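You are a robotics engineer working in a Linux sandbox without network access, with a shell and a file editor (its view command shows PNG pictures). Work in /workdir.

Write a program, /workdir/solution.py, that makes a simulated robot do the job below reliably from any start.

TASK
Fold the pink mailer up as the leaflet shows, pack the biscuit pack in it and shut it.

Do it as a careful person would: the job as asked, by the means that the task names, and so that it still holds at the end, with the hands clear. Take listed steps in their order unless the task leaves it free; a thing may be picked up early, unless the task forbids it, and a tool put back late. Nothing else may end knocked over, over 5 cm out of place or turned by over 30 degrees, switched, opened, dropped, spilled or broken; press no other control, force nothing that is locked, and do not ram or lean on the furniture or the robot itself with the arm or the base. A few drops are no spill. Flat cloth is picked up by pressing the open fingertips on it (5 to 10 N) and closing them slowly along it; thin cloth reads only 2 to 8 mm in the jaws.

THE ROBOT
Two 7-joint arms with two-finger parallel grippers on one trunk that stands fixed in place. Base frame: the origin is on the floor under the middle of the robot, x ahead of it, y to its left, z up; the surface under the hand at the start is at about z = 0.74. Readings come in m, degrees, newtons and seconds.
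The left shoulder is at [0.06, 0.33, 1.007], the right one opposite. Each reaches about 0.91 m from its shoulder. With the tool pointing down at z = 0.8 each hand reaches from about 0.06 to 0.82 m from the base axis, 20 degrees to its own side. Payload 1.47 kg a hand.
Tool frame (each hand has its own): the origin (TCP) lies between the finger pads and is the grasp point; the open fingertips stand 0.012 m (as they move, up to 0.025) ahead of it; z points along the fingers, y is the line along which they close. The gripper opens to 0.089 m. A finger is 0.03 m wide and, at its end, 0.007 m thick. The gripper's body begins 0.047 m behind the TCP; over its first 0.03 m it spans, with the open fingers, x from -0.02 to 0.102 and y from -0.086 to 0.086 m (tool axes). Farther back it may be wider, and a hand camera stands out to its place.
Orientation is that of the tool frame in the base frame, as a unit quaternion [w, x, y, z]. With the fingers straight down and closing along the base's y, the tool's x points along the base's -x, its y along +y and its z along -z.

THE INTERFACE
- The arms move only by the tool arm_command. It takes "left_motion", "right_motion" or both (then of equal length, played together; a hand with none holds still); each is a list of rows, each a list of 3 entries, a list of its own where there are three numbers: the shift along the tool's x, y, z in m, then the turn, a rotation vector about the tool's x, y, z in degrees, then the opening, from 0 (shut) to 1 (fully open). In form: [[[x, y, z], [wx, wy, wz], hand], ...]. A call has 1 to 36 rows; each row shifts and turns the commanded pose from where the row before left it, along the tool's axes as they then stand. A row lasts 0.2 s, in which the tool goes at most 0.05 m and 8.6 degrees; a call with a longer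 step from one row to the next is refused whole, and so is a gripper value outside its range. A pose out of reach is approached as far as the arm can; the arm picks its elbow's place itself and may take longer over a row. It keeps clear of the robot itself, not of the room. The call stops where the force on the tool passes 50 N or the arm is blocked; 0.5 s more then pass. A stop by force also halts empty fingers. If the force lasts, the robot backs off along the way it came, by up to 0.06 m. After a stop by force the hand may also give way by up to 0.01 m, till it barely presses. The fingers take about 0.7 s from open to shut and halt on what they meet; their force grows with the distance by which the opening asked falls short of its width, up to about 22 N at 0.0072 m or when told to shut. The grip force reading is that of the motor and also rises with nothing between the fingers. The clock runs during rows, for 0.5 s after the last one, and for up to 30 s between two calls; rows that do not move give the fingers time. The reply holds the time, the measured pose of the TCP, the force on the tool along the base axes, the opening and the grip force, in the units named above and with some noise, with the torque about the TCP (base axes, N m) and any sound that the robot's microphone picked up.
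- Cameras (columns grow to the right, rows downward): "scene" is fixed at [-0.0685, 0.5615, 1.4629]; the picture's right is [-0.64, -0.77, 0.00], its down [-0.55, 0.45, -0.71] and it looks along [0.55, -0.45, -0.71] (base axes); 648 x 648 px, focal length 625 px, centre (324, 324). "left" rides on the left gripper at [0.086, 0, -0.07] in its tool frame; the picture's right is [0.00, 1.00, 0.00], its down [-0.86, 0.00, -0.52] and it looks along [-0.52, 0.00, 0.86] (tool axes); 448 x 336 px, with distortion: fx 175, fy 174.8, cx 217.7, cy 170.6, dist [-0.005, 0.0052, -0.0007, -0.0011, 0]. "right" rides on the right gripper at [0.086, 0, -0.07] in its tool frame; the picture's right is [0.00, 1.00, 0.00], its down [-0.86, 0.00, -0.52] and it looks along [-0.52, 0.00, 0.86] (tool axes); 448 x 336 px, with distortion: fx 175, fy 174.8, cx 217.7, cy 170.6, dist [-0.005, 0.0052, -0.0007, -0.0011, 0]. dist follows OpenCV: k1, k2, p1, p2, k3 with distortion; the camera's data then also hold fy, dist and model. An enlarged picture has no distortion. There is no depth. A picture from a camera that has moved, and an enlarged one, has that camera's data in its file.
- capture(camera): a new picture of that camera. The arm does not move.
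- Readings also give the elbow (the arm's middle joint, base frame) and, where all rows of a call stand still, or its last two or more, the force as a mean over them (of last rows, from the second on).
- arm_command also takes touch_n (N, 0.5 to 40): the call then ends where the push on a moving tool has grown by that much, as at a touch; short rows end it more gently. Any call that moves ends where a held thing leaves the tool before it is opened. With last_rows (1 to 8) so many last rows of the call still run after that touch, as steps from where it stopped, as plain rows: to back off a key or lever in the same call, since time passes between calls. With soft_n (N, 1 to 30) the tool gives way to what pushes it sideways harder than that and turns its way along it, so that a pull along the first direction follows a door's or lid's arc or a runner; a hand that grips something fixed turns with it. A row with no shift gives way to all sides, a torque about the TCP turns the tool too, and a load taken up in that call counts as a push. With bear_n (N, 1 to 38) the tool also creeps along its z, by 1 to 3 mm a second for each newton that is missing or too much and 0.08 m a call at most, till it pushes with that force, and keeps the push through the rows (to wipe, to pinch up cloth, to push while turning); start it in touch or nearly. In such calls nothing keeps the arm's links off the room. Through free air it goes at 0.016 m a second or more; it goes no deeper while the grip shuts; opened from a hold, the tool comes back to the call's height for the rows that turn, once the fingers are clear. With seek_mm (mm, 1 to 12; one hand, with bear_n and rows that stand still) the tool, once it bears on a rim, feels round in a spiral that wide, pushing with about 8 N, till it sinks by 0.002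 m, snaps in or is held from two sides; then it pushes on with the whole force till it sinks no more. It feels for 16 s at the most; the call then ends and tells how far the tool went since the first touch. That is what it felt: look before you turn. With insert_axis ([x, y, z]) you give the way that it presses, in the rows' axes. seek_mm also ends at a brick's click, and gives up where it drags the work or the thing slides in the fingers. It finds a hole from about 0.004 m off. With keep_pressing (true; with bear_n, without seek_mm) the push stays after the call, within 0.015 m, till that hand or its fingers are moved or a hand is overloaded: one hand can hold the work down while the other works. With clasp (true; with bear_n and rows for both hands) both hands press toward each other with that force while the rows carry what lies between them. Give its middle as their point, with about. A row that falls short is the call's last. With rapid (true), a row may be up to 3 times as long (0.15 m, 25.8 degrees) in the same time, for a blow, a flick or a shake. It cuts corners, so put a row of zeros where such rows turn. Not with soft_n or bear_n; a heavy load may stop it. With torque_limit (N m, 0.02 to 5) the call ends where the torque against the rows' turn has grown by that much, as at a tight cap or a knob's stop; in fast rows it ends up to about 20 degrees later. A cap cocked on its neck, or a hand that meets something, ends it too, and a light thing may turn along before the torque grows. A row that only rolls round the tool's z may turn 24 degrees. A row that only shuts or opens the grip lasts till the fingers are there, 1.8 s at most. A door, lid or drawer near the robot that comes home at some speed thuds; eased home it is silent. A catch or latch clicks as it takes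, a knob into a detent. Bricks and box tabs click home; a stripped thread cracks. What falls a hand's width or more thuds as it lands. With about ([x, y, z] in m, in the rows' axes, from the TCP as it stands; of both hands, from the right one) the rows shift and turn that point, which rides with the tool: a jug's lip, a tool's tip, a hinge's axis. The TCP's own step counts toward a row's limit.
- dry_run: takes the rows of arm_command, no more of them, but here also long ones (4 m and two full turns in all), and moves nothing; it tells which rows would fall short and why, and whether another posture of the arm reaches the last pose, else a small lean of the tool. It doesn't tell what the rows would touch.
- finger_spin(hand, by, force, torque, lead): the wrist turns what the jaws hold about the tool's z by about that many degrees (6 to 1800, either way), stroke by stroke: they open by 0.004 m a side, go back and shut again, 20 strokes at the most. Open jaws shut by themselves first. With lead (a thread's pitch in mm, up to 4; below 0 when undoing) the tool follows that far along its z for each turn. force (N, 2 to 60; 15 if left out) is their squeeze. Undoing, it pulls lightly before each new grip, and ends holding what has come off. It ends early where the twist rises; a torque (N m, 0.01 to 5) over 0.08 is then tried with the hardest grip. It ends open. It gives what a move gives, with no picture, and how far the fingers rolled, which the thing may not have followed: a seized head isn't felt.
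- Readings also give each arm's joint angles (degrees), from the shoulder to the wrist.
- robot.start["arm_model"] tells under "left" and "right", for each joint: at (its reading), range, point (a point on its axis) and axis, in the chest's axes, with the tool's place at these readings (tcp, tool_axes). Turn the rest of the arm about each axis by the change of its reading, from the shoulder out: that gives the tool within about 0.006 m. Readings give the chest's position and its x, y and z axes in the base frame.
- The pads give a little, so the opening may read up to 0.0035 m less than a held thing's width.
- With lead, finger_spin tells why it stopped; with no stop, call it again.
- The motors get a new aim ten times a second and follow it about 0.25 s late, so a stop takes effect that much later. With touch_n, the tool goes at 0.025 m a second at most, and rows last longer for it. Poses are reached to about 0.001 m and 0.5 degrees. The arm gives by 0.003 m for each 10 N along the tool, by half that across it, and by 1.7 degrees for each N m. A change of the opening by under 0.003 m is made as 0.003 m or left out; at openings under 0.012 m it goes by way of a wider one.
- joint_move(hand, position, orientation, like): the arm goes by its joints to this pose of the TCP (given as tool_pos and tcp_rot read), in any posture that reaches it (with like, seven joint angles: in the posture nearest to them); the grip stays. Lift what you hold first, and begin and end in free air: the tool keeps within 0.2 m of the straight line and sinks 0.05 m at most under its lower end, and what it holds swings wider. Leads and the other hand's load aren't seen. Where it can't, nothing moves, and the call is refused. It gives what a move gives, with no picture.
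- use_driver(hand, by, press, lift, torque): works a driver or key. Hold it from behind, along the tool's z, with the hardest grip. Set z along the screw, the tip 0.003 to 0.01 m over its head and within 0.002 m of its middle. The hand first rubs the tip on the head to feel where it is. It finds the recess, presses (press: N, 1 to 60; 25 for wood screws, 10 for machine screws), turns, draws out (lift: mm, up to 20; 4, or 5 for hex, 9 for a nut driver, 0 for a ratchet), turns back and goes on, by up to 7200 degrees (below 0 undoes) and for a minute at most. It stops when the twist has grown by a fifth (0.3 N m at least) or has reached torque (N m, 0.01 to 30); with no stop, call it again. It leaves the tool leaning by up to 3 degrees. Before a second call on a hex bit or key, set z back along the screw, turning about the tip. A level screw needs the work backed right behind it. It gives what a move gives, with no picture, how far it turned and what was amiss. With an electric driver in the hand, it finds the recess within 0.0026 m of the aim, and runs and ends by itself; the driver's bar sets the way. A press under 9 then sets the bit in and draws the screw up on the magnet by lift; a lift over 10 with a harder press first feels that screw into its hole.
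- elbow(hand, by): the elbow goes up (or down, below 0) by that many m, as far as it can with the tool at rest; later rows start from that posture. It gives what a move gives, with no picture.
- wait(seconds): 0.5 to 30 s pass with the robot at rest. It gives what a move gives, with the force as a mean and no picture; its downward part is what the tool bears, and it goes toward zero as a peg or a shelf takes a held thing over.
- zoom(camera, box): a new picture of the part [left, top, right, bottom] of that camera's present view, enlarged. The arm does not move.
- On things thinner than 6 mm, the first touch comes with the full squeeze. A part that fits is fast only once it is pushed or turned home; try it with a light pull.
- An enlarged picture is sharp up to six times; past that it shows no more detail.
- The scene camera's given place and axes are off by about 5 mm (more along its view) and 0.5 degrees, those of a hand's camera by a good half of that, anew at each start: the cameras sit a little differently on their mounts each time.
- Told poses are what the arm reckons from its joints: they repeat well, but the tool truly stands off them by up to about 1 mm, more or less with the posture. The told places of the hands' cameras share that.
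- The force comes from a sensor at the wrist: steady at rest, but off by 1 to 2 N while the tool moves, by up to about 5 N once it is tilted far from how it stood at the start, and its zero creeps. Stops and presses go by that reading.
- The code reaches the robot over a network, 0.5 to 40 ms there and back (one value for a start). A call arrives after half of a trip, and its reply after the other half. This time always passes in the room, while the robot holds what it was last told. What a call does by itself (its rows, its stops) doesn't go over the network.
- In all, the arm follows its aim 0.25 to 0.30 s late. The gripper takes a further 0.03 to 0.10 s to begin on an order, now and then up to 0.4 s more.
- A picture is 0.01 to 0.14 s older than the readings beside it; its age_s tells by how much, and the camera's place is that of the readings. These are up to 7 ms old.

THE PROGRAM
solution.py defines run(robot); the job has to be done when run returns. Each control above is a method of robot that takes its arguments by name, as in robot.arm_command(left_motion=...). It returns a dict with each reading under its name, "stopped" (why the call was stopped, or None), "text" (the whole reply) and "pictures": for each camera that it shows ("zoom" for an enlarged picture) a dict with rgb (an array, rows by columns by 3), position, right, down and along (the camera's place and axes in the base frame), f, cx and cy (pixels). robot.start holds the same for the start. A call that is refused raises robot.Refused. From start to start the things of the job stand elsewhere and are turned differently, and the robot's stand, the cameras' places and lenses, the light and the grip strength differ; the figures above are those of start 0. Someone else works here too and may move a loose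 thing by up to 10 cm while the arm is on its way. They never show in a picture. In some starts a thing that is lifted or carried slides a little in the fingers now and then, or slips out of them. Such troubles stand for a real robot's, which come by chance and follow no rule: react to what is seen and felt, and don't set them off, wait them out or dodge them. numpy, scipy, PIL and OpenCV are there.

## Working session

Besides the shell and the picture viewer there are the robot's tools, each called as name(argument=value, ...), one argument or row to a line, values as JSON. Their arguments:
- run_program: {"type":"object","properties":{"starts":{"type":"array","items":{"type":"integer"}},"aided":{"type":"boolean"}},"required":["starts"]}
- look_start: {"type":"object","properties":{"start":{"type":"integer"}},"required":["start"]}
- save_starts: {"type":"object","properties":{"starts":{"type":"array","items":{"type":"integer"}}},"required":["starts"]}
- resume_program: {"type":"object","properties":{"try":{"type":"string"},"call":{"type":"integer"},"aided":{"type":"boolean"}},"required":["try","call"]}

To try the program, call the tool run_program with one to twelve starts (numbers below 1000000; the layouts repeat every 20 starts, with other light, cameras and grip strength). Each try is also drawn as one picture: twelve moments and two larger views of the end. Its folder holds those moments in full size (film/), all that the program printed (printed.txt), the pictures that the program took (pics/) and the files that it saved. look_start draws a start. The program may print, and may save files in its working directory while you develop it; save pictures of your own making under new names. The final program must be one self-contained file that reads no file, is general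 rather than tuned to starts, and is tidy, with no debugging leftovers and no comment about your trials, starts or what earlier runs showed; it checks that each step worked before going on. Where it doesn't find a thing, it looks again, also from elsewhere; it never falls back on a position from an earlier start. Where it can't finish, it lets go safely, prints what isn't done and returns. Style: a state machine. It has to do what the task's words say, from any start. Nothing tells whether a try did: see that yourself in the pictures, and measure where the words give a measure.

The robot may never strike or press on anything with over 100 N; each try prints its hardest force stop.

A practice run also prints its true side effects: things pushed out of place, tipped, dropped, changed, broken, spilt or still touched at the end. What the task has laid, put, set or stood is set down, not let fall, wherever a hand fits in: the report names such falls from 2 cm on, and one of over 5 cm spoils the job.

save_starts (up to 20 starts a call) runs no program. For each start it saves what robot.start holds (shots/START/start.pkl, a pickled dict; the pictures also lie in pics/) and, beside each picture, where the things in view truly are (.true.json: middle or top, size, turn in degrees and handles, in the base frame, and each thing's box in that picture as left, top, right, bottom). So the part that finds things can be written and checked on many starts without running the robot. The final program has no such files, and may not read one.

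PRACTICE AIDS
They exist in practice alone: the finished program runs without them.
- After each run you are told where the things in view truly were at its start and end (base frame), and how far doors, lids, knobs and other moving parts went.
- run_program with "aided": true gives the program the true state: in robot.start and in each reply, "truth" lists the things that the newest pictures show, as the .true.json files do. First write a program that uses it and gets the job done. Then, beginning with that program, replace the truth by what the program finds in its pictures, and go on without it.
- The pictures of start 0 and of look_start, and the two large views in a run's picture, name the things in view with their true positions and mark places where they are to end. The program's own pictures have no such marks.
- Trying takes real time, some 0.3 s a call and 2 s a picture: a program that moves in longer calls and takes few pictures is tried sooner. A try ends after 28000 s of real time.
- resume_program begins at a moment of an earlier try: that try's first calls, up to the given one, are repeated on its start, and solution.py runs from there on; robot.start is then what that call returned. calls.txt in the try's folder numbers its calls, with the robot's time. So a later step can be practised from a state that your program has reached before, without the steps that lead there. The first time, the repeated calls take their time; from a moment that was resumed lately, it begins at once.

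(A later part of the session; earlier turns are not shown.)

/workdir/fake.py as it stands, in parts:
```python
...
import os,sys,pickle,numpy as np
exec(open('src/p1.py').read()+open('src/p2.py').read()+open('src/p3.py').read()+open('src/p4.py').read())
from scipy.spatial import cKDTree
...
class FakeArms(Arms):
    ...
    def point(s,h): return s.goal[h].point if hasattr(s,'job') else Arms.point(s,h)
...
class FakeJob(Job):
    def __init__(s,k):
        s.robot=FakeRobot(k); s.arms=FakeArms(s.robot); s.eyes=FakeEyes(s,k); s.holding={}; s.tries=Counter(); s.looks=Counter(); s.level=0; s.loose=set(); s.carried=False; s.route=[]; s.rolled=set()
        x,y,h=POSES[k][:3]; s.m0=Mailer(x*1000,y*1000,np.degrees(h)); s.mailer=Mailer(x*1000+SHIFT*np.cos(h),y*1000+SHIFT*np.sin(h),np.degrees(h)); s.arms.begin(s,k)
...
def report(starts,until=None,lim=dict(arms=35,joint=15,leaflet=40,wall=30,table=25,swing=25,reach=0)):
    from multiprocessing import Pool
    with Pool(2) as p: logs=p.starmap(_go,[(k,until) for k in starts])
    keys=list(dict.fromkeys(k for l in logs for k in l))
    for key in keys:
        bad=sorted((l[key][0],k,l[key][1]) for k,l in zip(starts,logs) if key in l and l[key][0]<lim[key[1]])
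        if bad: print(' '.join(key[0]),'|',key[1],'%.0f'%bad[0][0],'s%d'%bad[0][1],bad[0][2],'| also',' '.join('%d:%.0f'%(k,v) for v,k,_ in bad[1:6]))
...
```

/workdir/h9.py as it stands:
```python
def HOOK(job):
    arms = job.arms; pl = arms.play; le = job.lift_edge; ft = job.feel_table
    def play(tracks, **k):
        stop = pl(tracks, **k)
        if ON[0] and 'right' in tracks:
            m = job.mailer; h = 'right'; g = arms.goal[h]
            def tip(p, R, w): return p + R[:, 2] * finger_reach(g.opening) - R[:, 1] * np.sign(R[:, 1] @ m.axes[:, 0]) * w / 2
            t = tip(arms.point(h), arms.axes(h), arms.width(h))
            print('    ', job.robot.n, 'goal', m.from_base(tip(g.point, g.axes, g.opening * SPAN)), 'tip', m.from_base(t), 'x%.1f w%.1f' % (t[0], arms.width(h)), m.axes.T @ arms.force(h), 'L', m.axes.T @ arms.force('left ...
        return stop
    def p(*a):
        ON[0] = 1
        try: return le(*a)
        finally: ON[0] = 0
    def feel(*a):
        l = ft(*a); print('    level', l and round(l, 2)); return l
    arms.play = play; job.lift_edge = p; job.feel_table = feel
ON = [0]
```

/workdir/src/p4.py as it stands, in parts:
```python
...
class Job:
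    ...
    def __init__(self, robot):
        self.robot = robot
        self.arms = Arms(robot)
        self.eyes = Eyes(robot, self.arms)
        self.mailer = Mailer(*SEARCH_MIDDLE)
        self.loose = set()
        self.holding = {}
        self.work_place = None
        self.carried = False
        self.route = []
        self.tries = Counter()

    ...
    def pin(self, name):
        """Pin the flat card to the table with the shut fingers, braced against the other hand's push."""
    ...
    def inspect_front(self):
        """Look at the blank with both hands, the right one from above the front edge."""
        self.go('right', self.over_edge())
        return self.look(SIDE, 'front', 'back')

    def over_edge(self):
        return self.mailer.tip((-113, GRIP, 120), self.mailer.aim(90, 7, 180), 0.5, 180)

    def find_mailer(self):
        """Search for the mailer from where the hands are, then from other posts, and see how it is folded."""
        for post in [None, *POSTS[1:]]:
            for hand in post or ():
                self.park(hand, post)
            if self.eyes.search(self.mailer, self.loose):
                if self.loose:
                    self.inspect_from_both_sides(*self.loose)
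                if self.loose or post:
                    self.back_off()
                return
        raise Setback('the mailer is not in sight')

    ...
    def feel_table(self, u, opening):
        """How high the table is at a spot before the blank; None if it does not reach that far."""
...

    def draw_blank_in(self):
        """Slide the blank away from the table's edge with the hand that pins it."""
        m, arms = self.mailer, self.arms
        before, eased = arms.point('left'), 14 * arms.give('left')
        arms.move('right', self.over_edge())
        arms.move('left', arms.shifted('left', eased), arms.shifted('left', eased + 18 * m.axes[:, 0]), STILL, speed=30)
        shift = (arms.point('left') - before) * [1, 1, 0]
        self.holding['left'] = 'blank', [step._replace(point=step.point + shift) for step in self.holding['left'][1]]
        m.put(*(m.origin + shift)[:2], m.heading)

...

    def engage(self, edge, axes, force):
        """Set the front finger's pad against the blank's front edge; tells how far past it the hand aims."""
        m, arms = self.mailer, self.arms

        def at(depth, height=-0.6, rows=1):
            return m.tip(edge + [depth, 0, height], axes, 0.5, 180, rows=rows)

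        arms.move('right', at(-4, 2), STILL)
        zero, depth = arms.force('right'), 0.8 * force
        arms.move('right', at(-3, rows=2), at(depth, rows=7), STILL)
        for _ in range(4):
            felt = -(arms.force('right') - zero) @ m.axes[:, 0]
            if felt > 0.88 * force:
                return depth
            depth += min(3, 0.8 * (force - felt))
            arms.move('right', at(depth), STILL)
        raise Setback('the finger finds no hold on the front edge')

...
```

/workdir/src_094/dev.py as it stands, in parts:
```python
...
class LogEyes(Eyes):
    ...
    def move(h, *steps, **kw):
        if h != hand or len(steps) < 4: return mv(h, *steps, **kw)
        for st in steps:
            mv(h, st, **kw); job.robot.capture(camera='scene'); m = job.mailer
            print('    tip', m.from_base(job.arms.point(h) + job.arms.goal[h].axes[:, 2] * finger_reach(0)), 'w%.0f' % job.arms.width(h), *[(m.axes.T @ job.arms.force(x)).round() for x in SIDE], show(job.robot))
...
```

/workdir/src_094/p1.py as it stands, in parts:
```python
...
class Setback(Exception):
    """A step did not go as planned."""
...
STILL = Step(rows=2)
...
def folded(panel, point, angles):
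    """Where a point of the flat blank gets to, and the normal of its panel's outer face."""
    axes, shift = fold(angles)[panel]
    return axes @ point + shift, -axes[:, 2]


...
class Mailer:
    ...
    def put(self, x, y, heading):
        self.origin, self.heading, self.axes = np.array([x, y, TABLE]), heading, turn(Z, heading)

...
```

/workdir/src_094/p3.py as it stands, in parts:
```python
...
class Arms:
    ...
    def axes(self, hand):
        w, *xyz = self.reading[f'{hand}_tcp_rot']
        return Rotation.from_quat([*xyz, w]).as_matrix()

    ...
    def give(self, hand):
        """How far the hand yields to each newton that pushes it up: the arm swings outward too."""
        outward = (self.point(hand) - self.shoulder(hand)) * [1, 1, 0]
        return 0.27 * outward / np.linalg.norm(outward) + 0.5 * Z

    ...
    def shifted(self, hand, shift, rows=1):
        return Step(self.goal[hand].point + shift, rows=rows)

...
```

View /workdir/v/a.png

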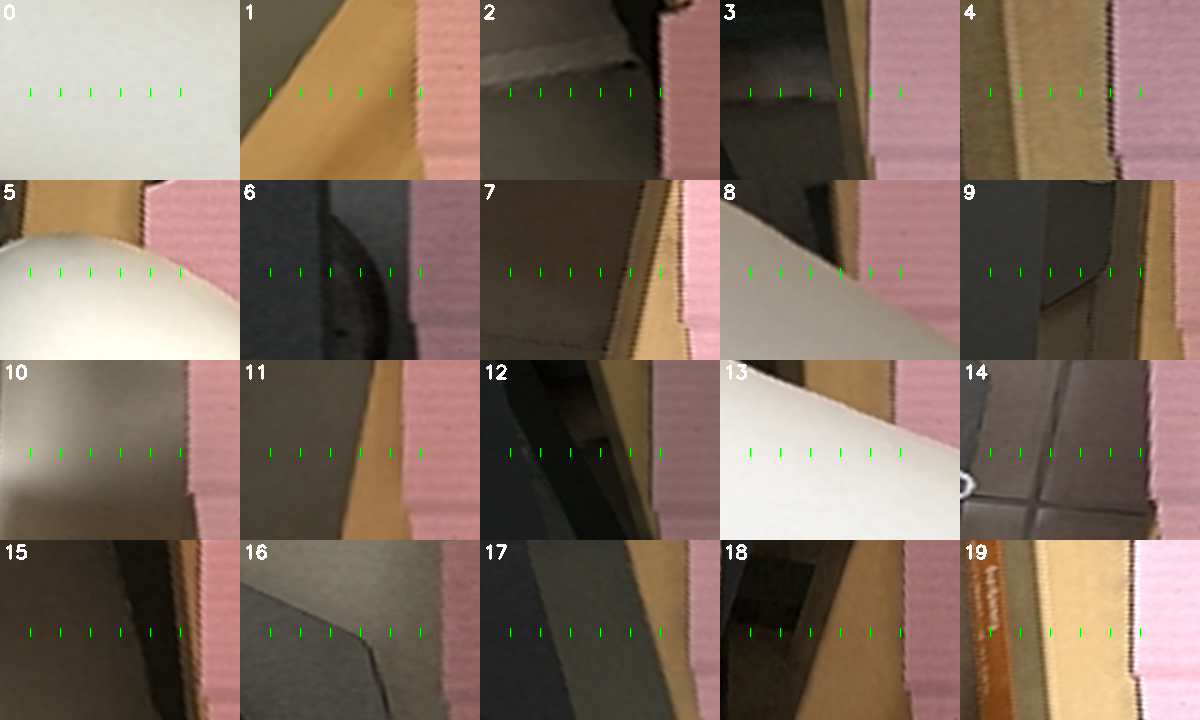

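```bash
cd /workdir && export OMP_NUM_THREADS=1 && python - <<'E'
s = open('src/p4.py').read()
a = s.index('    def draw_blank_in(self):'); b = s.index('    def engage(self, edge')
s = s[:a] + '''    def slide_blank(self, distance):
        """Slide the blank toward its lid end, or back, with the hand that pins it."""
        m, arms = self.mailer, self.arms
        before, eased = arms.point('left'), 14 * arms.give('left')
        arms.move('right', self.over_edge())
        arms.move('left', arms.shifted('left', eased), arms.shifted('left', eased + distance * m.axes[:, 0]), STILL,
                  speed=30)
        shift = (arms.point('left') - before) * [1, 1, 0]
        self.holding['left'] = 'blank', [step._replace(point=step.point + shift) for step in self.holding['left'][1]]
        m.put(*(m.origin + shift)[:2], m.heading)

    def find_footing(self, pin):
        """Pin the blank where the table's edge cannot catch the finger; tells the height for its tip.

        Either the finger has room to stand on the table before the blank, or the blank overhangs.
        """
        for _ in range(4):
            self.pin(pin)
            self.inspect_front()
            if self.overhangs:
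                return -0.5
            room = self.feel_table(-120, 0.8) is not None
            level = self.feel_table(-110, 0.5 if room else 0.8)
            self.overhangs = level is None
            if room and not self.overhangs:
                return level
            self.slide_blank(-12 if self.overhangs else 18)
        raise Setback("the blank's edge stays too near the table's")

''' + s[b:]
s = s.replace('''        self.carried = False
        self.route = []''', '''        self.overhangs = False
        self.carried = False
        self.route = []''')
s = s.replace('''        """Search for the mailer from where the hands are, then from other posts, and see how it is folded."""
''', '''        """Search for the mailer from where the hands are, then from other posts, and see how it is folded."""
        self.overhangs = False
''')
open('src/p4.py', 'w').write(s)
f = open('fake.py').read()
f = f.replace("s.level=0;", "s.overhangs=False;")
open('fake.py', 'w').write(f)
E
cat > t5.py <<'E'
from fake import *
report(eval(sys.argv[1]),'carry',dict(arms=25,joint=15,leaflet=30,wall=10,table=20,swing=24,reach=0))
E
SHIFT=13 python t5.py '[0,3,7,8,9,11,12,15,17]'; echo ---; SHIFT=-13 python t5.py '[0,2,3,6,8,10,12,14,15,16]'
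```

```text
survey | wall -32 s7 r.arm1 x173 z1320 q[ 105.  -34.  -78.   99.  -36.   83. -145.] SW survey:424 0.1 | also 
fold_back | leaflet 15 s11 l.knuckle fold_back:488 | also 12:19
---
fold_back | joint 13 s12 r.q4 SW pin:107<pin:-608 1.0 | also 2:13
```

```bash
cd /workdir && export OMP_NUM_THREADS=1 && ./B "$(cat h9.py)" 'STOP_AT=lambda s,j: s[0]=="carry"'
```

```text
(no output)
```

run_program(
  starts=[229,256,246,255,252],
  aided=true,
)

```text
start 229: the program ran to its end; ended at 198 s after 117 calls; force stops 0; side effects: mailer right side is still touched; picture: runs/099_start229/film.png
truly, at the start (base frame, m): pink mailer middle [0.309, 0.113, 0.741], turned -87.0 degrees; biscuit pack middle [0.44, -0.208, 0.75], turned -22.0 degrees; pink mailer inside top [0.313, 0.114, 0.743], turned -87.0 degrees; pink mailer left lid wing middle [0.461, 0.222, 0.741], turned to 0.0 degrees (shut 90.0, open 0.0); pink mailer left back ear middle [0.381, 0.23, 0.741], turned to 0.0 degrees (shut 90.0, open 0.0); pink mailer lid middle [0.466, 0.121, 0.741], turned to -0.0 degrees (shut 90.0, open 0.0); pink mailer tuck flap middle [0.539, 0.125, 0.741], turned to -0.0 degrees (shut 90.0, open 0.0); pink mailer back wall middle [0.388, 0.117, 0.741], turned to -0.0 degrees (shut 90.0, open 0.0); pink mailer left outer wall middle [0.303, 0.233, 0.741], turned to -0.0 degrees (shut 90.0, open 0.0); pink mailer left wall top middle [0.302, 0.263, 0.741], turned to 0.0 degrees (shut 90.0, open 0.0); pink mailer left inner wall middle [0.3, 0.292, 0.741], turned to 0.0 degrees (shut 90.0, open 0.0); pink mailer right lid wing middle [0.472, 0.02, 0.741], turned to 0.0 degrees (shut 90.0, open 0.0); pink mailer right inner wall middle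 [0.319, -0.066, 0.741], turned to 0.0 degrees (shut 90.0, open 0.0); pink mailer right back ear middle [0.393, 0.005, 0.741], turned to 0.0 degrees (shut 90.0, open 0.0); pink mailer right wall top middle [0.317, -0.036, 0.741], turned to 0.0 degrees (shut 90.0, open 0.0); pink mailer right outer wall middle [0.316, -0.006, 0.741], turned to -0.0 degrees (shut 90.0, open 0.0)
truly, at the end (base frame, m): pink mailer middle [0.321, 0.112, 0.741], turned -84.0 degrees; biscuit pack middle [0.44, -0.208, 0.75], turned -22.0 degrees; pink mailer inside top [0.325, 0.112, 0.743], turned -84.0 degrees; pink mailer right wall top middle [0.336, -0.037, 0.741], turned to 1.3 degrees (shut 90.0, open 0.0); pink mailer right outer wall middle [0.333, -0.008, 0.741], turned to -0.1 degrees (shut 90.0, open 0.0); pink mailer right inner wall middle [0.338, -0.067, 0.742], turned to -0.0 degrees (shut 90.0, open 0.0); pink mailer right front ear middle [0.274, -0.006, 0.766], turned to -8.2 degrees (shut 90.0, open 0.0); pink mailer right back ear middle [0.392, 0.007, 0.767], turned to -19.9 degrees (shut 90.0, open 0.0); pink mailer right lid wing middle [0.383, 0.016, 0.846], turned to 0.3 degrees (shut 90.0, open 0.0); pink mailer front wall middle [0.266, 0.106, 0.768], turned to 84.7 degrees (shut 90.0, open 0.0); pink mailer back wall middle [0.373, 0.117, 0.768], turned to 89.7 degrees (shut 90.0, open 0.0); pink mailer left lid wing middle [0.363, 0.218, 0.846], turned to 0.1 degrees (shut 90.0, open 0.0); pink mailer lid middle [0.373, 0.117, 0.845], turned to 1.1 degrees (shut 90.0, open 0.0); pink mailer tuck flap middle [0.371, 0.117, 0.919], turned to 1.3 degrees (shut 90.0, open 0.0); pink mailer left back ear middle [0.37, 0.229, 0.767], turned to -19.9 degrees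 (shut 90.0, open 0.0); pink mailer left inner wall middle [0.303, 0.29, 0.742], turned to -0.0 degrees (shut 90.0, open 0.0)
truly, parts that move: pink mailer left lid wing turns from 90 (shut) to 0 (open) degrees: 0 at the start, 0 to 0.1 on the way, 0.1 at the end; pink mailer left back ear turns from 90 (shut) to 0 (open) degrees: 0 at the start, -45.1 to 0.1 on the way, -19.9 at the end; pink mailer lid turns from 90 (shut) to 0 (open) degrees: -0 at the start, -0.1 to 1.2 on the way, 1.1 at the end; pink mailer tuck flap turns from 90 (shut) to 0 (open) degrees: -0 at the start, -0 to 1.4 on the way, 1.3 at the end; pink mailer back wall turns from 90 (shut) to 0 (open) degrees: -0 at the start, -0 to 152.6 on the way, 89.7 at the end; pink mailer left outer wall turns from 90 (shut) to 0 (open) degrees: -0 at the start, -0 to 2.7 on the way, 0 at the end; pink mailer left wall top turns from 90 (shut) to 0 (open) degrees: 0 at the start, 0 to 0 on the way, -0 at the end; pink mailer left inner wall turns from 90 (shut) to 0 (open) degrees: 0 at the start, 0 to 0 on the way, -0 at the end

start 256: the program ran to its end; ended at 222 s after 131 calls; force stops 0; side effects: mailer right side is still touched; picture: runs/099_start256/film.png
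truly, at the start (base frame, m): pink mailer middle [0.39, 0.118, 0.741], turned -101.0 degrees; biscuit pack middle [0.604, -0.131, 0.75], turned -15.0 degrees; pink mailer inside top [0.394, 0.117, 0.743], turned -101.0 degrees; pink mailer right inner wall middle [0.356, -0.058, 0.741], turned to 0.0 degrees (shut 90.0, open 0.0); pink mailer right back ear middle [0.445, -0.007, 0.741], turned to 0.0 degrees (shut 90.0, open 0.0); pink mailer right wall top middle [0.362, -0.029, 0.741], turned to 0.0 degrees (shut 90.0, open 0.0); pink mailer right lid wing middle [0.526, -0.011, 0.741], turned to 0.0 degrees (shut 90.0, open 0.0); pink mailer right outer wall middle [0.368, 0.0, 0.741], turned to -0.0 degrees (shut 90.0, open 0.0); pink mailer right front ear middle [0.293, 0.022, 0.741], turned to -0.0 degrees (shut 90.0, open 0.0); pink mailer back wall middle [0.468, 0.103, 0.741], turned to -0.0 degrees (shut 90.0, open 0.0); pink mailer lid middle [0.544, 0.089, 0.741], turned to -0.0 degrees (shut 90.0, open 0.0); pink mailer left outer wall middle [0.413, 0.236, 0.741], turned to -0.0 degrees (shut 90.0, open 0.0); pink mailer left wall top middle [0.418, 0.265, 0.741], turned to 0.0 degrees (shut 90.0, open 0.0); pink mailer left front ear middle [0.335, 0.244, 0.741], turned to -0.0 degrees (shut 90.0, open 0.0); pink mailer left inner wall middle [0.424, 0.294, 0.741], turned to 0.0 degrees (shut 90.0, open 0.0); pink mailer tuck flap middle [0.616, 0.075, 0.741], turned to -0.0 degrees (shut 90.0, open 0.0)
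truly, at the end (base frame, m): pink mailer middle [0.38, 0.121, 0.741], turned -99.0 degrees; biscuit pack middle [0.604, -0.131, 0.75], turned -15.0 degrees; pink mailer inside top [0.384, 0.12, 0.743], turned -99.0 degrees; pink mailer right wall top middle [0.356, -0.027, 0.741], turned to 1.3 degrees (shut 90.0, open 0.0); pink mailer right outer wall middle [0.361, 0.003, 0.741], turned to -0.1 degrees (shut 90.0, open 0.0); pink mailer right inner wall middle [0.351, -0.056, 0.742], turned to -0.0 degrees (shut 90.0, open 0.0); pink mailer right front ear middle [0.304, 0.02, 0.766], turned to -12.1 degrees (shut 90.0, open 0.0); pink mailer right back ear middle [0.421, 0.001, 0.766], turned to -16.2 degrees (shut 90.0, open 0.0); pink mailer right lid wing middle [0.418, 0.012, 0.846], turned to 0.3 degrees (shut 90.0, open 0.0); pink mailer front wall middle [0.327, 0.13, 0.768], turned to 86.2 degrees (shut 90.0, open 0.0); pink mailer back wall middle [0.433, 0.112, 0.768], turned to 88.4 degrees (shut 90.0, open 0.0); pink mailer left lid wing middle [0.451, 0.212, 0.846], turned to 0.1 degrees (shut 90.0, open 0.0); pink mailer lid middle [0.434, 0.112, 0.845], turned to 1.0 degrees (shut 90.0, open 0.0); pink mailer tuck flap middle [0.434, 0.112, 0.919], turned to 1.3 degrees (shut 90.0, open 0.0); pink mailer left back ear middle [0.457, 0.222, 0.766], turned to -16.2 degrees (shut 90.0, open 0.0); pink mailer left inner wall middle [0.409, 0.298, 0.742], turned to -0.0 degrees (shut 90.0, open 0.0)
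truly, parts that move: pink mailer right inner wall turns from 90 (shut) to 0 (open) degrees: 0 at the start, 0 to 0 on the way, -0 at the end; pink mailer right back ear turns from 90 (shut) to 0 (open) degrees: 0 at the start, -36.7 to 0.4 on the way, -16.2 at the end; pink mailer right wall top turns from 90 (shut) to 0 (open) degrees: 0 at the start, 0 to 1.3 on the way, 1.3 at the end; pink mailer right lid wing turns from 90 (shut) to 0 (open) degrees: 0 at the start, 0 to 0.3 on the way, 0.3 at the end; pink mailer right outer wall turns from 90 (shut) to 0 (open) degrees: -0 at the start, -0.2 to 3.7 on the way, -0.1 at the end; pink mailer right front ear turns from 90 (shut) to 0 (open) degrees: -0 at the start, -27.3 to -0 on the way, -12.1 at the end; pink mailer back wall turns from 90 (shut) to 0 (open) degrees: -0 at the start, -0 to 150.5 on the way, 88.4 at the end; pink mailer lid turns from 90 (shut) to 0 (open) degrees: -0 at the start, -0.2 to 1 on the way, 1 at the end

start 246: the program ran to its end; ended at 192 s after 110 calls; force stops 0; side effects: mailer right side is still touched; picture: runs/099_start246/film.png
truly, at the start (base frame, m): pink mailer middle [0.301, 0.161, 0.741], turned -91.0 degrees; biscuit pack middle [0.439, -0.167, 0.75], turned 147.0 degrees; pink mailer inside top [0.305, 0.161, 0.743], turned -91.0 degrees; pink mailer left lid wing middle [0.46, 0.259, 0.741], turned to 0.0 degrees (shut 90.0, open 0.0); pink mailer left back ear middle [0.381, 0.272, 0.741], turned to 0.0 degrees (shut 90.0, open 0.0); pink mailer left inner wall middle [0.305, 0.34, 0.741], turned to 0.0 degrees (shut 90.0, open 0.0); pink mailer left wall top middle [0.304, 0.311, 0.741], turned to 0.0 degrees (shut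 90.0, open 0.0); pink mailer right inner wall middle [0.297, -0.018, 0.741], turned to 0.0 degrees (shut 90.0, open 0.0); pink mailer right wall top middle [0.297, 0.011, 0.741], turned to 0.0 degrees (shut 90.0, open 0.0); pink mailer right back ear middle [0.376, 0.047, 0.741], turned to 0.0 degrees (shut 90.0, open 0.0); pink mailer left outer wall middle [0.303, 0.281, 0.741], turned to -0.0 degrees (shut 90.0, open 0.0); pink mailer right outer wall middle [0.298, 0.041, 0.741], turned to -0.0 degrees (shut 90.0, open 0.0); pink mailer right lid wing middle [0.456, 0.056, 0.741], turned to 0.0 degrees (shut 90.0, open 0.0); pink mailer lid middle [0.457, 0.158, 0.741], turned to -0.0 degrees (shut 90.0, open 0.0); pink mailer tuck flap middle [0.531, 0.156, 0.741], turned to -0.0 degrees (shut 90.0, open 0.0); pink mailer right front ear middle [0.22, 0.05, 0.741], turned to -0.0 degrees (shut 90.0, open 0.0)
truly, at the end (base frame, m): pink mailer middle [0.292, 0.16, 0.741], turned -90.0 degrees; pink mailer inside top [0.296, 0.16, 0.743], turned -90.0 degrees; pink mailer right wall top middle [0.291, 0.01, 0.741], turned to 1.3 degrees (shut 90.0, open 0.0); pink mailer right outer wall middle [0.291, 0.04, 0.741], turned to -0.1 degrees (shut 90.0, open 0.0); pink mailer right inner wall middle [0.291, -0.019, 0.742], turned to -0.0 degrees (shut 90.0, open 0.0); pink mailer right front ear middle [0.231, 0.048, 0.766], turned to -12.4 degrees (shut 90.0, open 0.0); pink mailer right back ear middle [0.353, 0.049, 0.767], turned to -24.1 degrees (shut 90.0, open 0.0); pink mailer right lid wing middle [0.343, 0.059, 0.846], turned to 0.3 degrees (shut 90.0, open 0.0); pink mailer front wall middle [0.237, 0.161, 0.768], turned to 84.3 degrees (shut 90.0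, open 0.0); pink mailer back wall middle [0.344, 0.16, 0.768], turned to 90.8 degrees (shut 90.0, open 0.0); pink mailer left lid wing middle [0.344, 0.261, 0.846], turned to 0.1 degrees (shut 90.0, open 0.0); pink mailer lid middle [0.343, 0.16, 0.845], turned to -0.5 degrees (shut 90.0, open 0.0); pink mailer tuck flap middle [0.342, 0.16, 0.919], turned to 1.3 degrees (shut 90.0, open 0.0); pink mailer left back ear middle [0.354, 0.271, 0.767], turned to -24.1 degrees (shut 90.0, open 0.0); pink mailer left inner wall middle [0.293, 0.339, 0.742], turned to -0.0 degrees (shut 90.0, open 0.0); pink mailer left wall top middle [0.292, 0.31, 0.742], turned to 0.0 degrees (shut 90.0, open 0.0)
truly, parts that move: pink mailer left lid wing turns from 90 (shut) to 0 (open) degrees: 0 at the start, 0 to 0.1 on the way, 0.1 at the end; pink mailer left back ear turns from 90 (shut) to 0 (open) degrees: 0 at the start, -52.2 to 0.1 on the way, -24.1 at the end; pink mailer left inner wall turns from 90 (shut) to 0 (open) degrees: 0 at the start, 0 to 0 on the way, -0 at the end; pink mailer left wall top turns from 90 (shut) to 0 (open) degrees: 0 at the start, 0 to 0 on the way, 0 at the end; pink mailer right inner wall turns from 90 (shut) to 0 (open) degrees: 0 at the start, 0 to 0 on the way, -0 at the end; pink mailer right wall top turns from 90 (shut) to 0 (open) degrees: 0 at the start, 0 to 1.3 on the way, 1.3 at the end; pink mailer right back ear turns from 90 (shut) to 0 (open) degrees: 0 at the start, -52.2 to 0.6 on the way, -24.1 at the end; pink mailer left outer wall turns from 90 (shut) to 0 (open) degrees: -0 at the start, -0 to 3 on the way, 0 at the end

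start 255: the program ran to its end; ended at 187 s after 108 calls; force stops 0; side effects: mailer right side is still touched; picture: runs/099_start255/film.png
truly, at the start (base frame, m): pink mailer middle [0.359, 0.136, 0.741], turned -94.0 degrees; biscuit pack middle [0.549, -0.125, 0.75], turned 40.0 degrees; pink mailer inside top [0.363, 0.136, 0.743], turned -94.0 degrees; pink mailer right back ear middle [0.429, 0.018, 0.741], turned to 0.0 degrees (shut 90.0, open 0.0); pink mailer left back ear middle [0.445, 0.243, 0.741], turned to 0.0 degrees (shut 90.0, open 0.0); pink mailer right lid wing middle [0.509, 0.024, 0.741], turned to 0.0 degrees (shut 90.0, open 0.0); pink mailer right inner wall middle [0.346, -0.043, 0.741], turned to 0.0 degrees (shut 90.0, open 0.0); pink mailer right wall top middle [0.348, -0.013, 0.741], turned to 0.0 degrees (shut 90.0, open 0.0); pink mailer left lid wing middle [0.524, 0.225, 0.741], turned to 0.0 degrees (shut 90.0, open 0.0); pink mailer left outer wall middle [0.368, 0.256, 0.741], turned to -0.0 degrees (shut 90.0, open 0.0); pink mailer left wall top middle [0.37, 0.285, 0.741], turned to 0.0 degrees (shut 90.0, open 0.0); pink mailer right outer wall middle [0.351, 0.016, 0.741], turned to -0.0 degrees (shut 90.0, open 0.0); pink mailer back wall middle [0.438, 0.13, 0.741], turned to -0.0 degrees (shut 90.0, open 0.0); pink mailer left inner wall middle [0.372, 0.315, 0.741], turned to 0.0 degrees (shut 90.0, open 0.0); pink mailer lid middle [0.515, 0.125, 0.741], turned to -0.0 degrees (shut 90.0, open 0.0); pink mailer left front ear middle [0.29, 0.254, 0.741], turned to -0.0 degrees (shut 90.0, open 0.0)
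truly, at the end (base frame, m): pink mailer middle [0.351, 0.136, 0.741], turned -93.0 degrees; biscuit pack middle [0.549, -0.125, 0.75], turned 40.0 degrees; pink mailer inside top [0.355, 0.136, 0.743], turned -93.0 degrees; pink mailer right wall top middle [0.343, -0.013, 0.741], turned to 1.2 degrees (shut 90.0, open 0.0); pink mailer right outer wall middle [0.345, 0.017, 0.741], turned to -0.1 degrees (shut 90.0, open 0.0); pink mailer right inner wall middle [0.341, -0.042, 0.742], turned to -0.0 degrees (shut 90.0, open 0.0); pink mailer right front ear middle [0.286, 0.027, 0.766], turned to -11.3 degrees (shut 90.0, open 0.0); pink mailer right back ear middle [0.405, 0.022, 0.767], turned to -19.6 degrees (shut 90.0, open 0.0); pink mailer right lid wing middle [0.398, 0.033, 0.846], turned to 0.3 degrees (shut 90.0, open 0.0); pink mailer front wall middle [0.296, 0.139, 0.768], turned to 85.8 degrees (shut 90.0, open 0.0); pink mailer back wall middle [0.403, 0.134, 0.768], turned to 89.6 degrees (shut 90.0, open 0.0); pink mailer left lid wing middle [0.408, 0.235, 0.846], turned to 0.1 degrees (shut 90.0, open 0.0); pink mailer lid middle [0.403, 0.134, 0.845], turned to 0.7 degrees (shut 90.0, open 0.0); pink mailer tuck flap middle [0.402, 0.134, 0.919], turned to 1.3 degrees (shut 90.0, open 0.0); pink mailer left back ear middle [0.417, 0.245, 0.767], turned to -19.6 degrees (shut 90.0, open 0.0); pink mailer left inner wall middle [0.36, 0.315, 0.742], turned to -0.0 degrees (shut 90.0, open 0.0)
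truly, parts that move: pink mailer right back ear turns from 90 (shut) to 0 (open) degrees: 0 at the start, -44.8 to 0.5 on the way, -19.6 at the end; pink mailer left back ear turns from 90 (shut) to 0 (open) degrees: 0 at the start, -44.8 to 0.1 on the way, -19.6 at the end; pink mailer right lid wing turns from 90 (shut) to 0 (open) degrees: 0 at the start, 0 to 0.3 on the way, 0.3 at the end; pink mailer right inner wall turns from 90 (shut) to 0 (open) degrees: 0 at the start, 0 to 0 on the way, -0 at the end; pink mailer right wall top turns from 90 (shut) to 0 (open) degrees: 0 at the start, 0 to 1.2 on the way, 1.2 at the end; pink mailer left lid wing turns from 90 (shut) to 0 (open) degrees: 0 at the start, 0 to 0.1 on the way, 0.1 at the end; pink mailer left outer wall turns from 90 (shut) to 0 (open) degrees: -0 at the start, -0 to 2.8 on the way, -0 at the end; pink mailer left wall top turns from 90 (shut) to 0 (open) degrees: 0 at the start, 0 to 0 on the way, -0 at the end

start 252: the program ran to its end; ended at 197 s after 117 calls; force stops 0; side effects: mailer right side is still touched; picture: runs/099_start252/film.png
truly, at the start (base frame, m): pink mailer middle [0.32, 0.181, 0.741], turned -101.0 degrees; biscuit pack middle [0.486, -0.204, 0.75], turned -151.0 degrees; pink mailer inside top [0.324, 0.18, 0.743], turned -101.0 degrees; pink mailer left back ear middle [0.419, 0.275, 0.741], turned to 0.0 degrees (shut 90.0, open 0.0); pink mailer left lid wing middle [0.495, 0.248, 0.741], turned to 0.0 degrees (shut 90.0, open 0.0); pink mailer left outer wall middle [0.344, 0.298, 0.741], turned to -0.0 degrees (shut 90.0, open 0.0); pink mailer back wall middle [0.398, 0.165, 0.741], turned to -0.0 degrees (shut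 90.0, open 0.0); pink mailer lid middle [0.474, 0.149, 0.741], turned to -0.0 degrees (shut 90.0, open 0.0); pink mailer left wall top middle [0.35, 0.327, 0.741], turned to 0.0 degrees (shut 90.0, open 0.0); pink mailer left inner wall middle [0.356, 0.356, 0.741], turned to 0.0 degrees (shut 90.0, open 0.0); pink mailer tuck flap middle [0.546, 0.135, 0.741], turned to -0.0 degrees (shut 90.0, open 0.0); pink mailer left front ear middle [0.267, 0.306, 0.741], turned to -0.0 degrees (shut 90.0, open 0.0); pink mailer right lid wing middle [0.454, 0.05, 0.741], turned to 0.0 degrees (shut 90.0, open 0.0); pink mailer front wall middle [0.243, 0.196, 0.741], turned to -0.0 degrees (shut 90.0, open 0.0); pink mailer right back ear middle [0.374, 0.055, 0.741], turned to 0.0 degrees (shut 90.0, open 0.0); mailer leaflet middle [0.715, 0.08, 0.873], turned -90.0 degrees
truly, at the end (base frame, m): pink mailer middle [0.328, 0.177, 0.741], turned -100.0 degrees; biscuit pack middle [0.486, -0.204, 0.75], turned -151.0 degrees; pink mailer inside top [0.332, 0.177, 0.743], turned -100.0 degrees; pink mailer right wall top middle [0.301, 0.03, 0.741], turned to 1.3 degrees (shut 90.0, open 0.0); pink mailer right outer wall middle [0.306, 0.059, 0.741], turned to -0.2 degrees (shut 90.0, open 0.0); pink mailer right inner wall middle [0.296, 0.001, 0.742], turned to -0.0 degrees (shut 90.0, open 0.0); pink mailer right front ear middle [0.25, 0.077, 0.766], turned to -12.9 degrees (shut 90.0, open 0.0); pink mailer right back ear middle [0.367, 0.057, 0.766], turned to -17.8 degrees (shut 90.0, open 0.0); pink mailer right lid wing middle [0.363, 0.068, 0.846], turned to 0.3 degrees (shut 90.0, open 0.0); pink mailer front wall middle [0.274, 0.187, 0.768], turned to 86.7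 degrees (shut 90.0, open 0.0); pink mailer back wall middle [0.38, 0.168, 0.768], turned to 88.8 degrees (shut 90.0, open 0.0); pink mailer left lid wing middle [0.398, 0.267, 0.846], turned to 0.1 degrees (shut 90.0, open 0.0); pink mailer lid middle [0.381, 0.168, 0.845], turned to 1.0 degrees (shut 90.0, open 0.0); pink mailer tuck flap middle [0.38, 0.168, 0.919], turned to 1.3 degrees (shut 90.0, open 0.0); pink mailer left back ear middle [0.406, 0.277, 0.766], turned to -17.8 degrees (shut 90.0, open 0.0); pink mailer left inner wall middle [0.359, 0.354, 0.742], turned to -0.0 degrees (shut 90.0, open 0.0)
truly, parts that move: pink mailer left back ear turns from 90 (shut) to 0 (open) degrees: 0 at the start, -40.1 to 0.1 on the way, -17.8 at the end; pink mailer left lid wing turns from 90 (shut) to 0 (open) degrees: 0 at the start, 0 to 0.1 on the way, 0.1 at the end; pink mailer left outer wall turns from 90 (shut) to 0 (open) degrees: -0 at the start, -0 to 2.5 on the way, 0 at the end; pink mailer back wall turns from 90 (shut) to 0 (open) degrees: -0 at the start, -0 to 151.3 on the way, 88.8 at the end; pink mailer lid turns from 90 (shut) to 0 (open) degrees: -0 at the start, -0.1 to 1 on the way, 1 at the end; pink mailer left wall top turns from 90 (shut) to 0 (open) degrees: 0 at the start, 0 to 0 on the way, 0 at the end; pink mailer left inner wall turns from 90 (shut) to 0 (open) degrees: 0 at the start, 0 to 0 on the way, -0 at the end; pink mailer tuck flap turns from 90 (shut) to 0 (open) degrees: -0 at the start, -0 to 1.4 on the way, 1.3 at the end
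```

```bash
cd /workdir && for d in runs/099_*; do echo "--- $d"; grep -v -e 'goal \[-1[12]0\. *-66\. *[0-9-]*\.\]' -e 'goal \[-113' -e search -e survey -e calib $d/log.txt | cut -c1-150 | sed 's/ L \[.*//'; done
```

```text
--- runs/099_start229
== crease_back call 20 t=29
 look 31 309 113 3 e[0.6 0.2 -0.5] 1150/367 F=-0+0 B=0-0
  level None
  level 0.5
 look 53 318 112 3 e[0.7 -0.5 -0.3] 1140/381 F=-0-1 B=0-1
  level 0.4
  level 1.1
   61 goal [-109.2 -66.   3.1] tip [-109.8 -65.7  3.5] x212.1 w44.7 [-0.4 0.4 0.2]
   62 goal [-98. -66.  0.5] tip [-104.8 -65.6  1. ] x217.1 w46.7 [-9.2 0.3 4.5]
   63 goal [-34.8 -66. 126.2] tip [-39.2 -64.6 128.5] x282.6 w46.0 [-6.6 0.8 5.1]
   64 goal [-85.8 -66.  64.4] tip [-90. -65.3 65.7] x231.8 w46.0 [-6.6 1.1 2.8]
 look 74 317 112 3 e[0.4 -0. -0.4] 1232/402 F=1-1 B=19-1
== crease_front call 74 t=105
 look 76 317 112 3 e[0.4 -0. -0.4] 1242/397 F=1-1 B=19-0
  level 0.8
  level 1.2
   83 goal [-109.2 -66.   3.2] tip [-109.7 -66.   3.2] x210.8 w44.7 [-0.3 0.6 0.1]
   84 goal [-94.8 -66.  0.6] tip [-104.7 -65.7  0.6] x215.8 w47.5 [-14.2 -1.8  4.8]
   85 goal [-79.8 -66.  35.8] tip [-89.4 -66.4 36.4] x231.1 w47.5 [-13.9 -2.8  7. ]
   86 goal [-93.2 -66.  19.6] tip [-99.8 -66.6 19.7] x220.7 w46.7 [-10.3 -1.7  3.8]
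 look 93 317 113 3 e[-0.5 -0.7 -0.3] 1305/490 F=19-0 B=19-0
== fold_front call 93 t=132
 look 100 321 112 6 e[-0.6 -0.3 -1. ] 1743/508 F=85+1 B=18-1
== fold_back call 100 t=152
 look 117 321 112 6 e[-0.9 0.4 -0.7] 1611/335 F=85+1 B=90-0 L=1+1
== carry call 117 t=198
end t=198 321 112 6 t0 B=90 F=85 LBE=-20 LFE=-8 RBE=-20 RFE=-8
--- runs/099_start246
== crease_back call 20 t=26
 look 31 301 161 -1 e[-0.9 -0.6 0.2] 987/481 F=-0+0 B=0-0
  level None
  level None
 look 57 291 161 -2 e[-1.1 -1.1 0.8] 988/505 F=0+0 B=0-1
   58 goal [-109.2 -66.   1.5] tip [-108.8 -66.4  1.7] x179.7 w44.4 [-0.4 -0.2 0.2]
   59 goal [-98. -66.  -1.1] tip [-104.4 -66.3  -1.3] x184.1 w45.6 [-8.6 -1.7 1.8]
 STOP 60 stopped in row 3 (right hand): the held thing left the tool; the commanded pose is now the measured one
   60 goal [-34.8 -66. 124.6] tip [-103.1 -66.6  16.4] x185.4 w44.4 [-1.2 -0.6 -0.5]
   61 goal [-34.8 -66. 124.6] tip [-36.6 -65.6 126. ] x252.0 w44.8 [-3.5 0.2 0.6]
   62 goal [-85.8 -66.  62.8] tip [-85.9 -65.9 62.7] x202.6 w44.4 [-1.8 0.5 -0.2]
 look 70 290 160 -2 e[-0.6 0.6 0.7] 1219/442 F=1-0 B=20-0
== crease_front call 70 t=100
 look 72 290 160 -2 e[-0.6 0.6 0.7] 1225/425 F=1+0 B=20-0
   73 goal [-109.2 -66.   1.5] tip [-109.1 -66.   1.3] x178.8 w44.4 [-0.3 -0.1 -0.1]
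   74 goal [-94.8 -66.  -1.1] tip [-104.  -66.  -1.6] x183.9 w46.4 [-13.  -1.6  0.3]
 STOP 75 stopped in row 3 (right hand): the held thing left the tool; the commanded pose is now the measured one
   75 goal [-79.8 -66.  34.1] tip [-102.2 -67.   4.5] x185.7 w44.4 [0. -0.9 -1.2]
   76 goal [-79.8 -66.  34.1] tip [-87.4 -65.9 35.1] x200.5 w46.4 [-10.2 -4.  3.7]
   77 goal [-93.2 -66.  17.9] tip [-97.2 -65.1 18.9] x190.8 w45.6 [-5.7 -0.7 1.6]
 look 85 291 161 -1 e[-0.5 -0.3 -0.1] 1298/456 F=20-0 B=20-0
== fold_front call 85 t=124
 look 92 292 160 0 e[0.4 0.3 -0.1] 1829/439 F=86+0 B=20-0
== fold_back call 92 t=144
 look 110 292 160 0 e[0.4 1.9 0.1] 1468/484 F=84+1 B=91-1 L=-0+1
== carry call 110 t=192
end t=192 292 160 0 t0 B=91 F=84 LBE=-24 LFE=-12 RBE=-24 RFE=-12
--- runs/099_start252
== crease_back call 20 t=30
 look 31 320 181 -12 e[0.3 -0.4 1.4] 1145/302 F=-0+1 B=0+0
  level None
  level 1.1
 look 53 329 177 -11 e[0.2 -0.5 0.8] 1142/298 F=-0+1 B=0+0
  level 1.2
  level 1.7
   60 goal [-109.2 -66.   3.7] tip [-109.3 -65.8  3.8] x209.9 w44.1 [-0.3 -0.2 0.1]
   61 goal [-98. -66.  1.1] tip [-106.3 -66.   1.3] x212.8 w45.6 [-9.2 -1.9 3.4]
   62 goal [-34.8 -66. 126.8] tip [-40.4 -66.4 129.2] x277.6 w45.6 [-7.3 -4.9 7.2]
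   63 goal [-85.8 -66.  65. ] tip [-91.7 -65.9 65.9] x227.2 w45.2 [-6.6 -1.  2.8]
 look 73 327 178 -11 e[-0.6 0.7 0.6] 1179/432 F=1+1 B=18+0
== crease_front call 73 t=104
 look 75 327 178 -11 e[-0.6 0.7 0.6] 1203/405 F=1+1 B=18+0
  level 0.1
  level 1.4
   83 goal [-109.2 -66.   3.4] tip [-109.5 -66.5  2.4] x206.8 w44.5 [-0.1 -0.3 0.4]
   84 goal [-94.8 -66.  0.8] tip [-105.8 -65.6  1.1] x210.6 w46.7 [-13.2 -1.9  3.1]
   85 goal [-79.8 -66.  36. ] tip [-90. -66.4 37.1] x226.0 w46.7 [-12.4 -3.  5.2]
   86 goal [-93.2 -66.  19.8] tip [-100.7 -66.1  19.8] x215.5 w46.0 [-8.9 -2.2 3.2]
 look 93 326 178 -11 e[-0.  0.7 0.7] 1267/473 F=19+1 B=18-0
== fold_front call 93 t=133
 look 100 328 177 -10 e[-0.  1.  0.7] 1821/422 F=87-0 B=18-1
== fold_back call 100 t=152
 look 117 328 177 -10 e[0.2 1.5 0.7] 1719/223 F=87+0 B=89-0 L=1+0
== carry call 117 t=197
end t=197 328 177 -10 t0 B=89 F=87 LBE=-18 LFE=-13 RBE=-18 RFE=-13
--- runs/099_start255
== crease_back call 20 t=29
 look 31 359 136 -4 e[0.1 -0.4 -0.3] 1154/346 F=-0+1 B=0-0
  level None
  level None
 look 56 350 136 -5 e[-0.8 -0.2 0.3] 1159/338 F=-0+1 B=0-0
   57 goal [-109.2 -66.   1.5] tip [-109.6 -66.1  1.7] x234.6 w44.0 [-0.3 -0.1 0.4]
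   58 goal [-98. -66.  -1.1] tip [-104.3 -66.2  -1.6] x239.8 w45.6 [-8.4 -0.8 1.7]
   59 goal [-34.8 -66. 124.6] tip [-39.4 -65.1 126.6] x304.6 w45.1 [-5.8 -1.1 4.6]
   60 goal [-85.8 -66.  62.8] tip [-86.9 -66.  62.7] x257.2 w44.0 [-0.6 -0.  0. ]
 look 68 349 137 -5 e[-1. -0.6 0.3] 1238/369 F=1+0 B=19-0
== crease_front call 68 t=97
 look 70 349 137 -5 e[-1. -0.7 0.3] 1233/374 F=1+0 B=19-0
   71 goal [-109.2 -66.   1.5] tip [-109.9 -66.1  0.8] x233.1 w44.0 [-0.2 -0.2 0.2]
   72 goal [-94.8 -66.  -1.1] tip [-103.8 -65.7  -2.4] x239.1 w45.9 [-10.9 -0.3 -0.3]
   73 goal [-93. -66.  -1.1] tip [-103.6 -65.9  -2.6] x239.3 w46.4 [-12.9 -0.3  0.4]
 STOP 74 stopped in row 3 (right hand): the held thing left the tool; the commanded pose is now the measured one
   74 goal [-78. -66.  34.1] tip [-102.1 -66.3  3.5] x240.8 w44.0 [-0.5 -0. -1.1]
   75 goal [-78. -66.  34.1] tip [-85. -66.2 35.6] x257.8 w45.9 [-10.9 -3.5  4.9]
   76 goal [-91.7 -66.  17.9] tip [-96.6 -66.1 18.7] x246.3 w45.6 [-7.7 -2.9 3. ]
 look 83 349 137 -4 e[-0.3 -0.6 -0.2] 1294/400 F=21+0 B=19-1
== fold_front call 83 t=120
 look 90 351 136 -3 e[-0.4 0.2 -0.3] 1758/381 F=86-0 B=19-0
== fold_back call 90 t=140
 look 108 351 136 -3 e[-1.1 0.6 0. ] 1761/262 F=86+1 B=90-0 L=1+1
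== carry call 108 t=187
end t=187 351 136 -3 t0 B=90 F=86 LBE=-20 LFE=-11 RBE=-20 RFE=-11
--- runs/099_start256
== crease_back call 20 t=27
 look 32 390 118 -11 e[0.4 0.5 -0.1] 1149/444 F=-0+0 B=0-0
  level None
  level None
 look 58 381 120 -11 e[0.2 -0.2 -0.3] 1148/425 F=-0+0 B=0-0
   59 goal [-109.2 -66.   1.5] tip [-108.9 -66.5  1.6] x261.3 w44.5 [-0.5 0.  0.1]
   60 goal [-98. -66.  -1.1] tip [-105.1 -65.7  -1.4] x265.1 w46.0 [-8.9 -0.7 1. ]
   61 goal [-34.8 -66. 124.6] tip [-37.1 -65.2 124.7] x332.0 w44.9 [-3.4 0.7 0. ]
   62 goal [-85.8 -66.  62.8] tip [-86.8 -66.3 62.6] x283.0 w44.5 [-1.2 -0.5 0.3]
 look 71 380 120 -11 e[-0.8 0.4 -0.3] 1242/487 F=1-0 B=20-0
== crease_front call 71 t=99
 look 73 380 120 -11 e[-0.9 0.4 -0.3] 1246/484 F=1-0 B=20+0
   74 goal [-109.2 -66.   1.5] tip [-109.6 -66.3  1.5] x258.8 w44.5 [-0.4 0.4 0.2]
   75 goal [-94.8 -66.  -1.1] tip [-104.4 -65.3  -2.1] x264.1 w46.4 [-12.1 -0.4  1.4]
 STOP 76 stopped in row 3 (right hand): the held thing left the tool; the commanded pose is now the measured one
   76 goal [-79.8 -66.  34.1] tip [-103.2 -65.7  3.8] x265.1 w44.5 [-0.9 0.  0. ]
   77 goal [-79.8 -66.  34.1] tip [-80. -66.1 33.9] x287.8 w44.5 [-0.7 0.1 -0.1]
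   78 goal [-93.2 -66.  17.9] tip [-93.3 -66.1 17.8] x274.8 w44.5 [-0.3 0.1 0.5]
 look 85 379 121 -11 e[-0.4 -0.1 -0.1] 1414/479 F=0+0 B=19+0
== crease_front call 85 t=122
 look 93 379 121 -11 e[-0.2 0.3 -0.1] 1238/475 F=0-0 B=19+0
   94 goal [-109.2 -66.   1.5] tip [-108.7 -65.7  1. ] x259.5 w44.5 [-0.5 0.1 0.3]
   95 goal [-94. -66.  -1.1] tip [-104.7 -65.5  -2.2] x263.6 w46.8 [-13.9  0.4 -0.1]
 STOP 96 stopped in row 3 (right hand): the held thing left the tool; the commanded pose is now the measured one
   96 goal [-79.2 -66.  33.8] tip [-102.9 -66.1  3.7] x265.2 w44.5 [-0.6 0.1 -0.7]
   97 goal [-79.2 -66.  33.8] tip [-85.9 -65.6 35.9] x282.0 w46.4 [-9.9 -1.7 3.6]
   98 goal [-92.6 -66.  17.7] tip [-96. -65.1 19.2] x272.1 w45.2 [-5.6 -0.1 1.9]
 look 105 380 121 -10 e[-0.7 0.2 -0.5] 1411/488 F=21+0 B=19+0
== fold_front call 105 t=154
 look 112 381 121 -10 e[-0.1 -0.1 0.2] 1942/456 F=86+0 B=19+0
== fold_back call 112 t=173
 look 131 380 121 -9 e[0.4 1.1 -0.5] 1774/218 F=86+1 B=88-0 L=1+0
== carry call 131 t=222
end t=222 380 121 -9 t0 B=88 F=86 LBE=-16 LFE=-12 RBE=-16 RFE=-12
```

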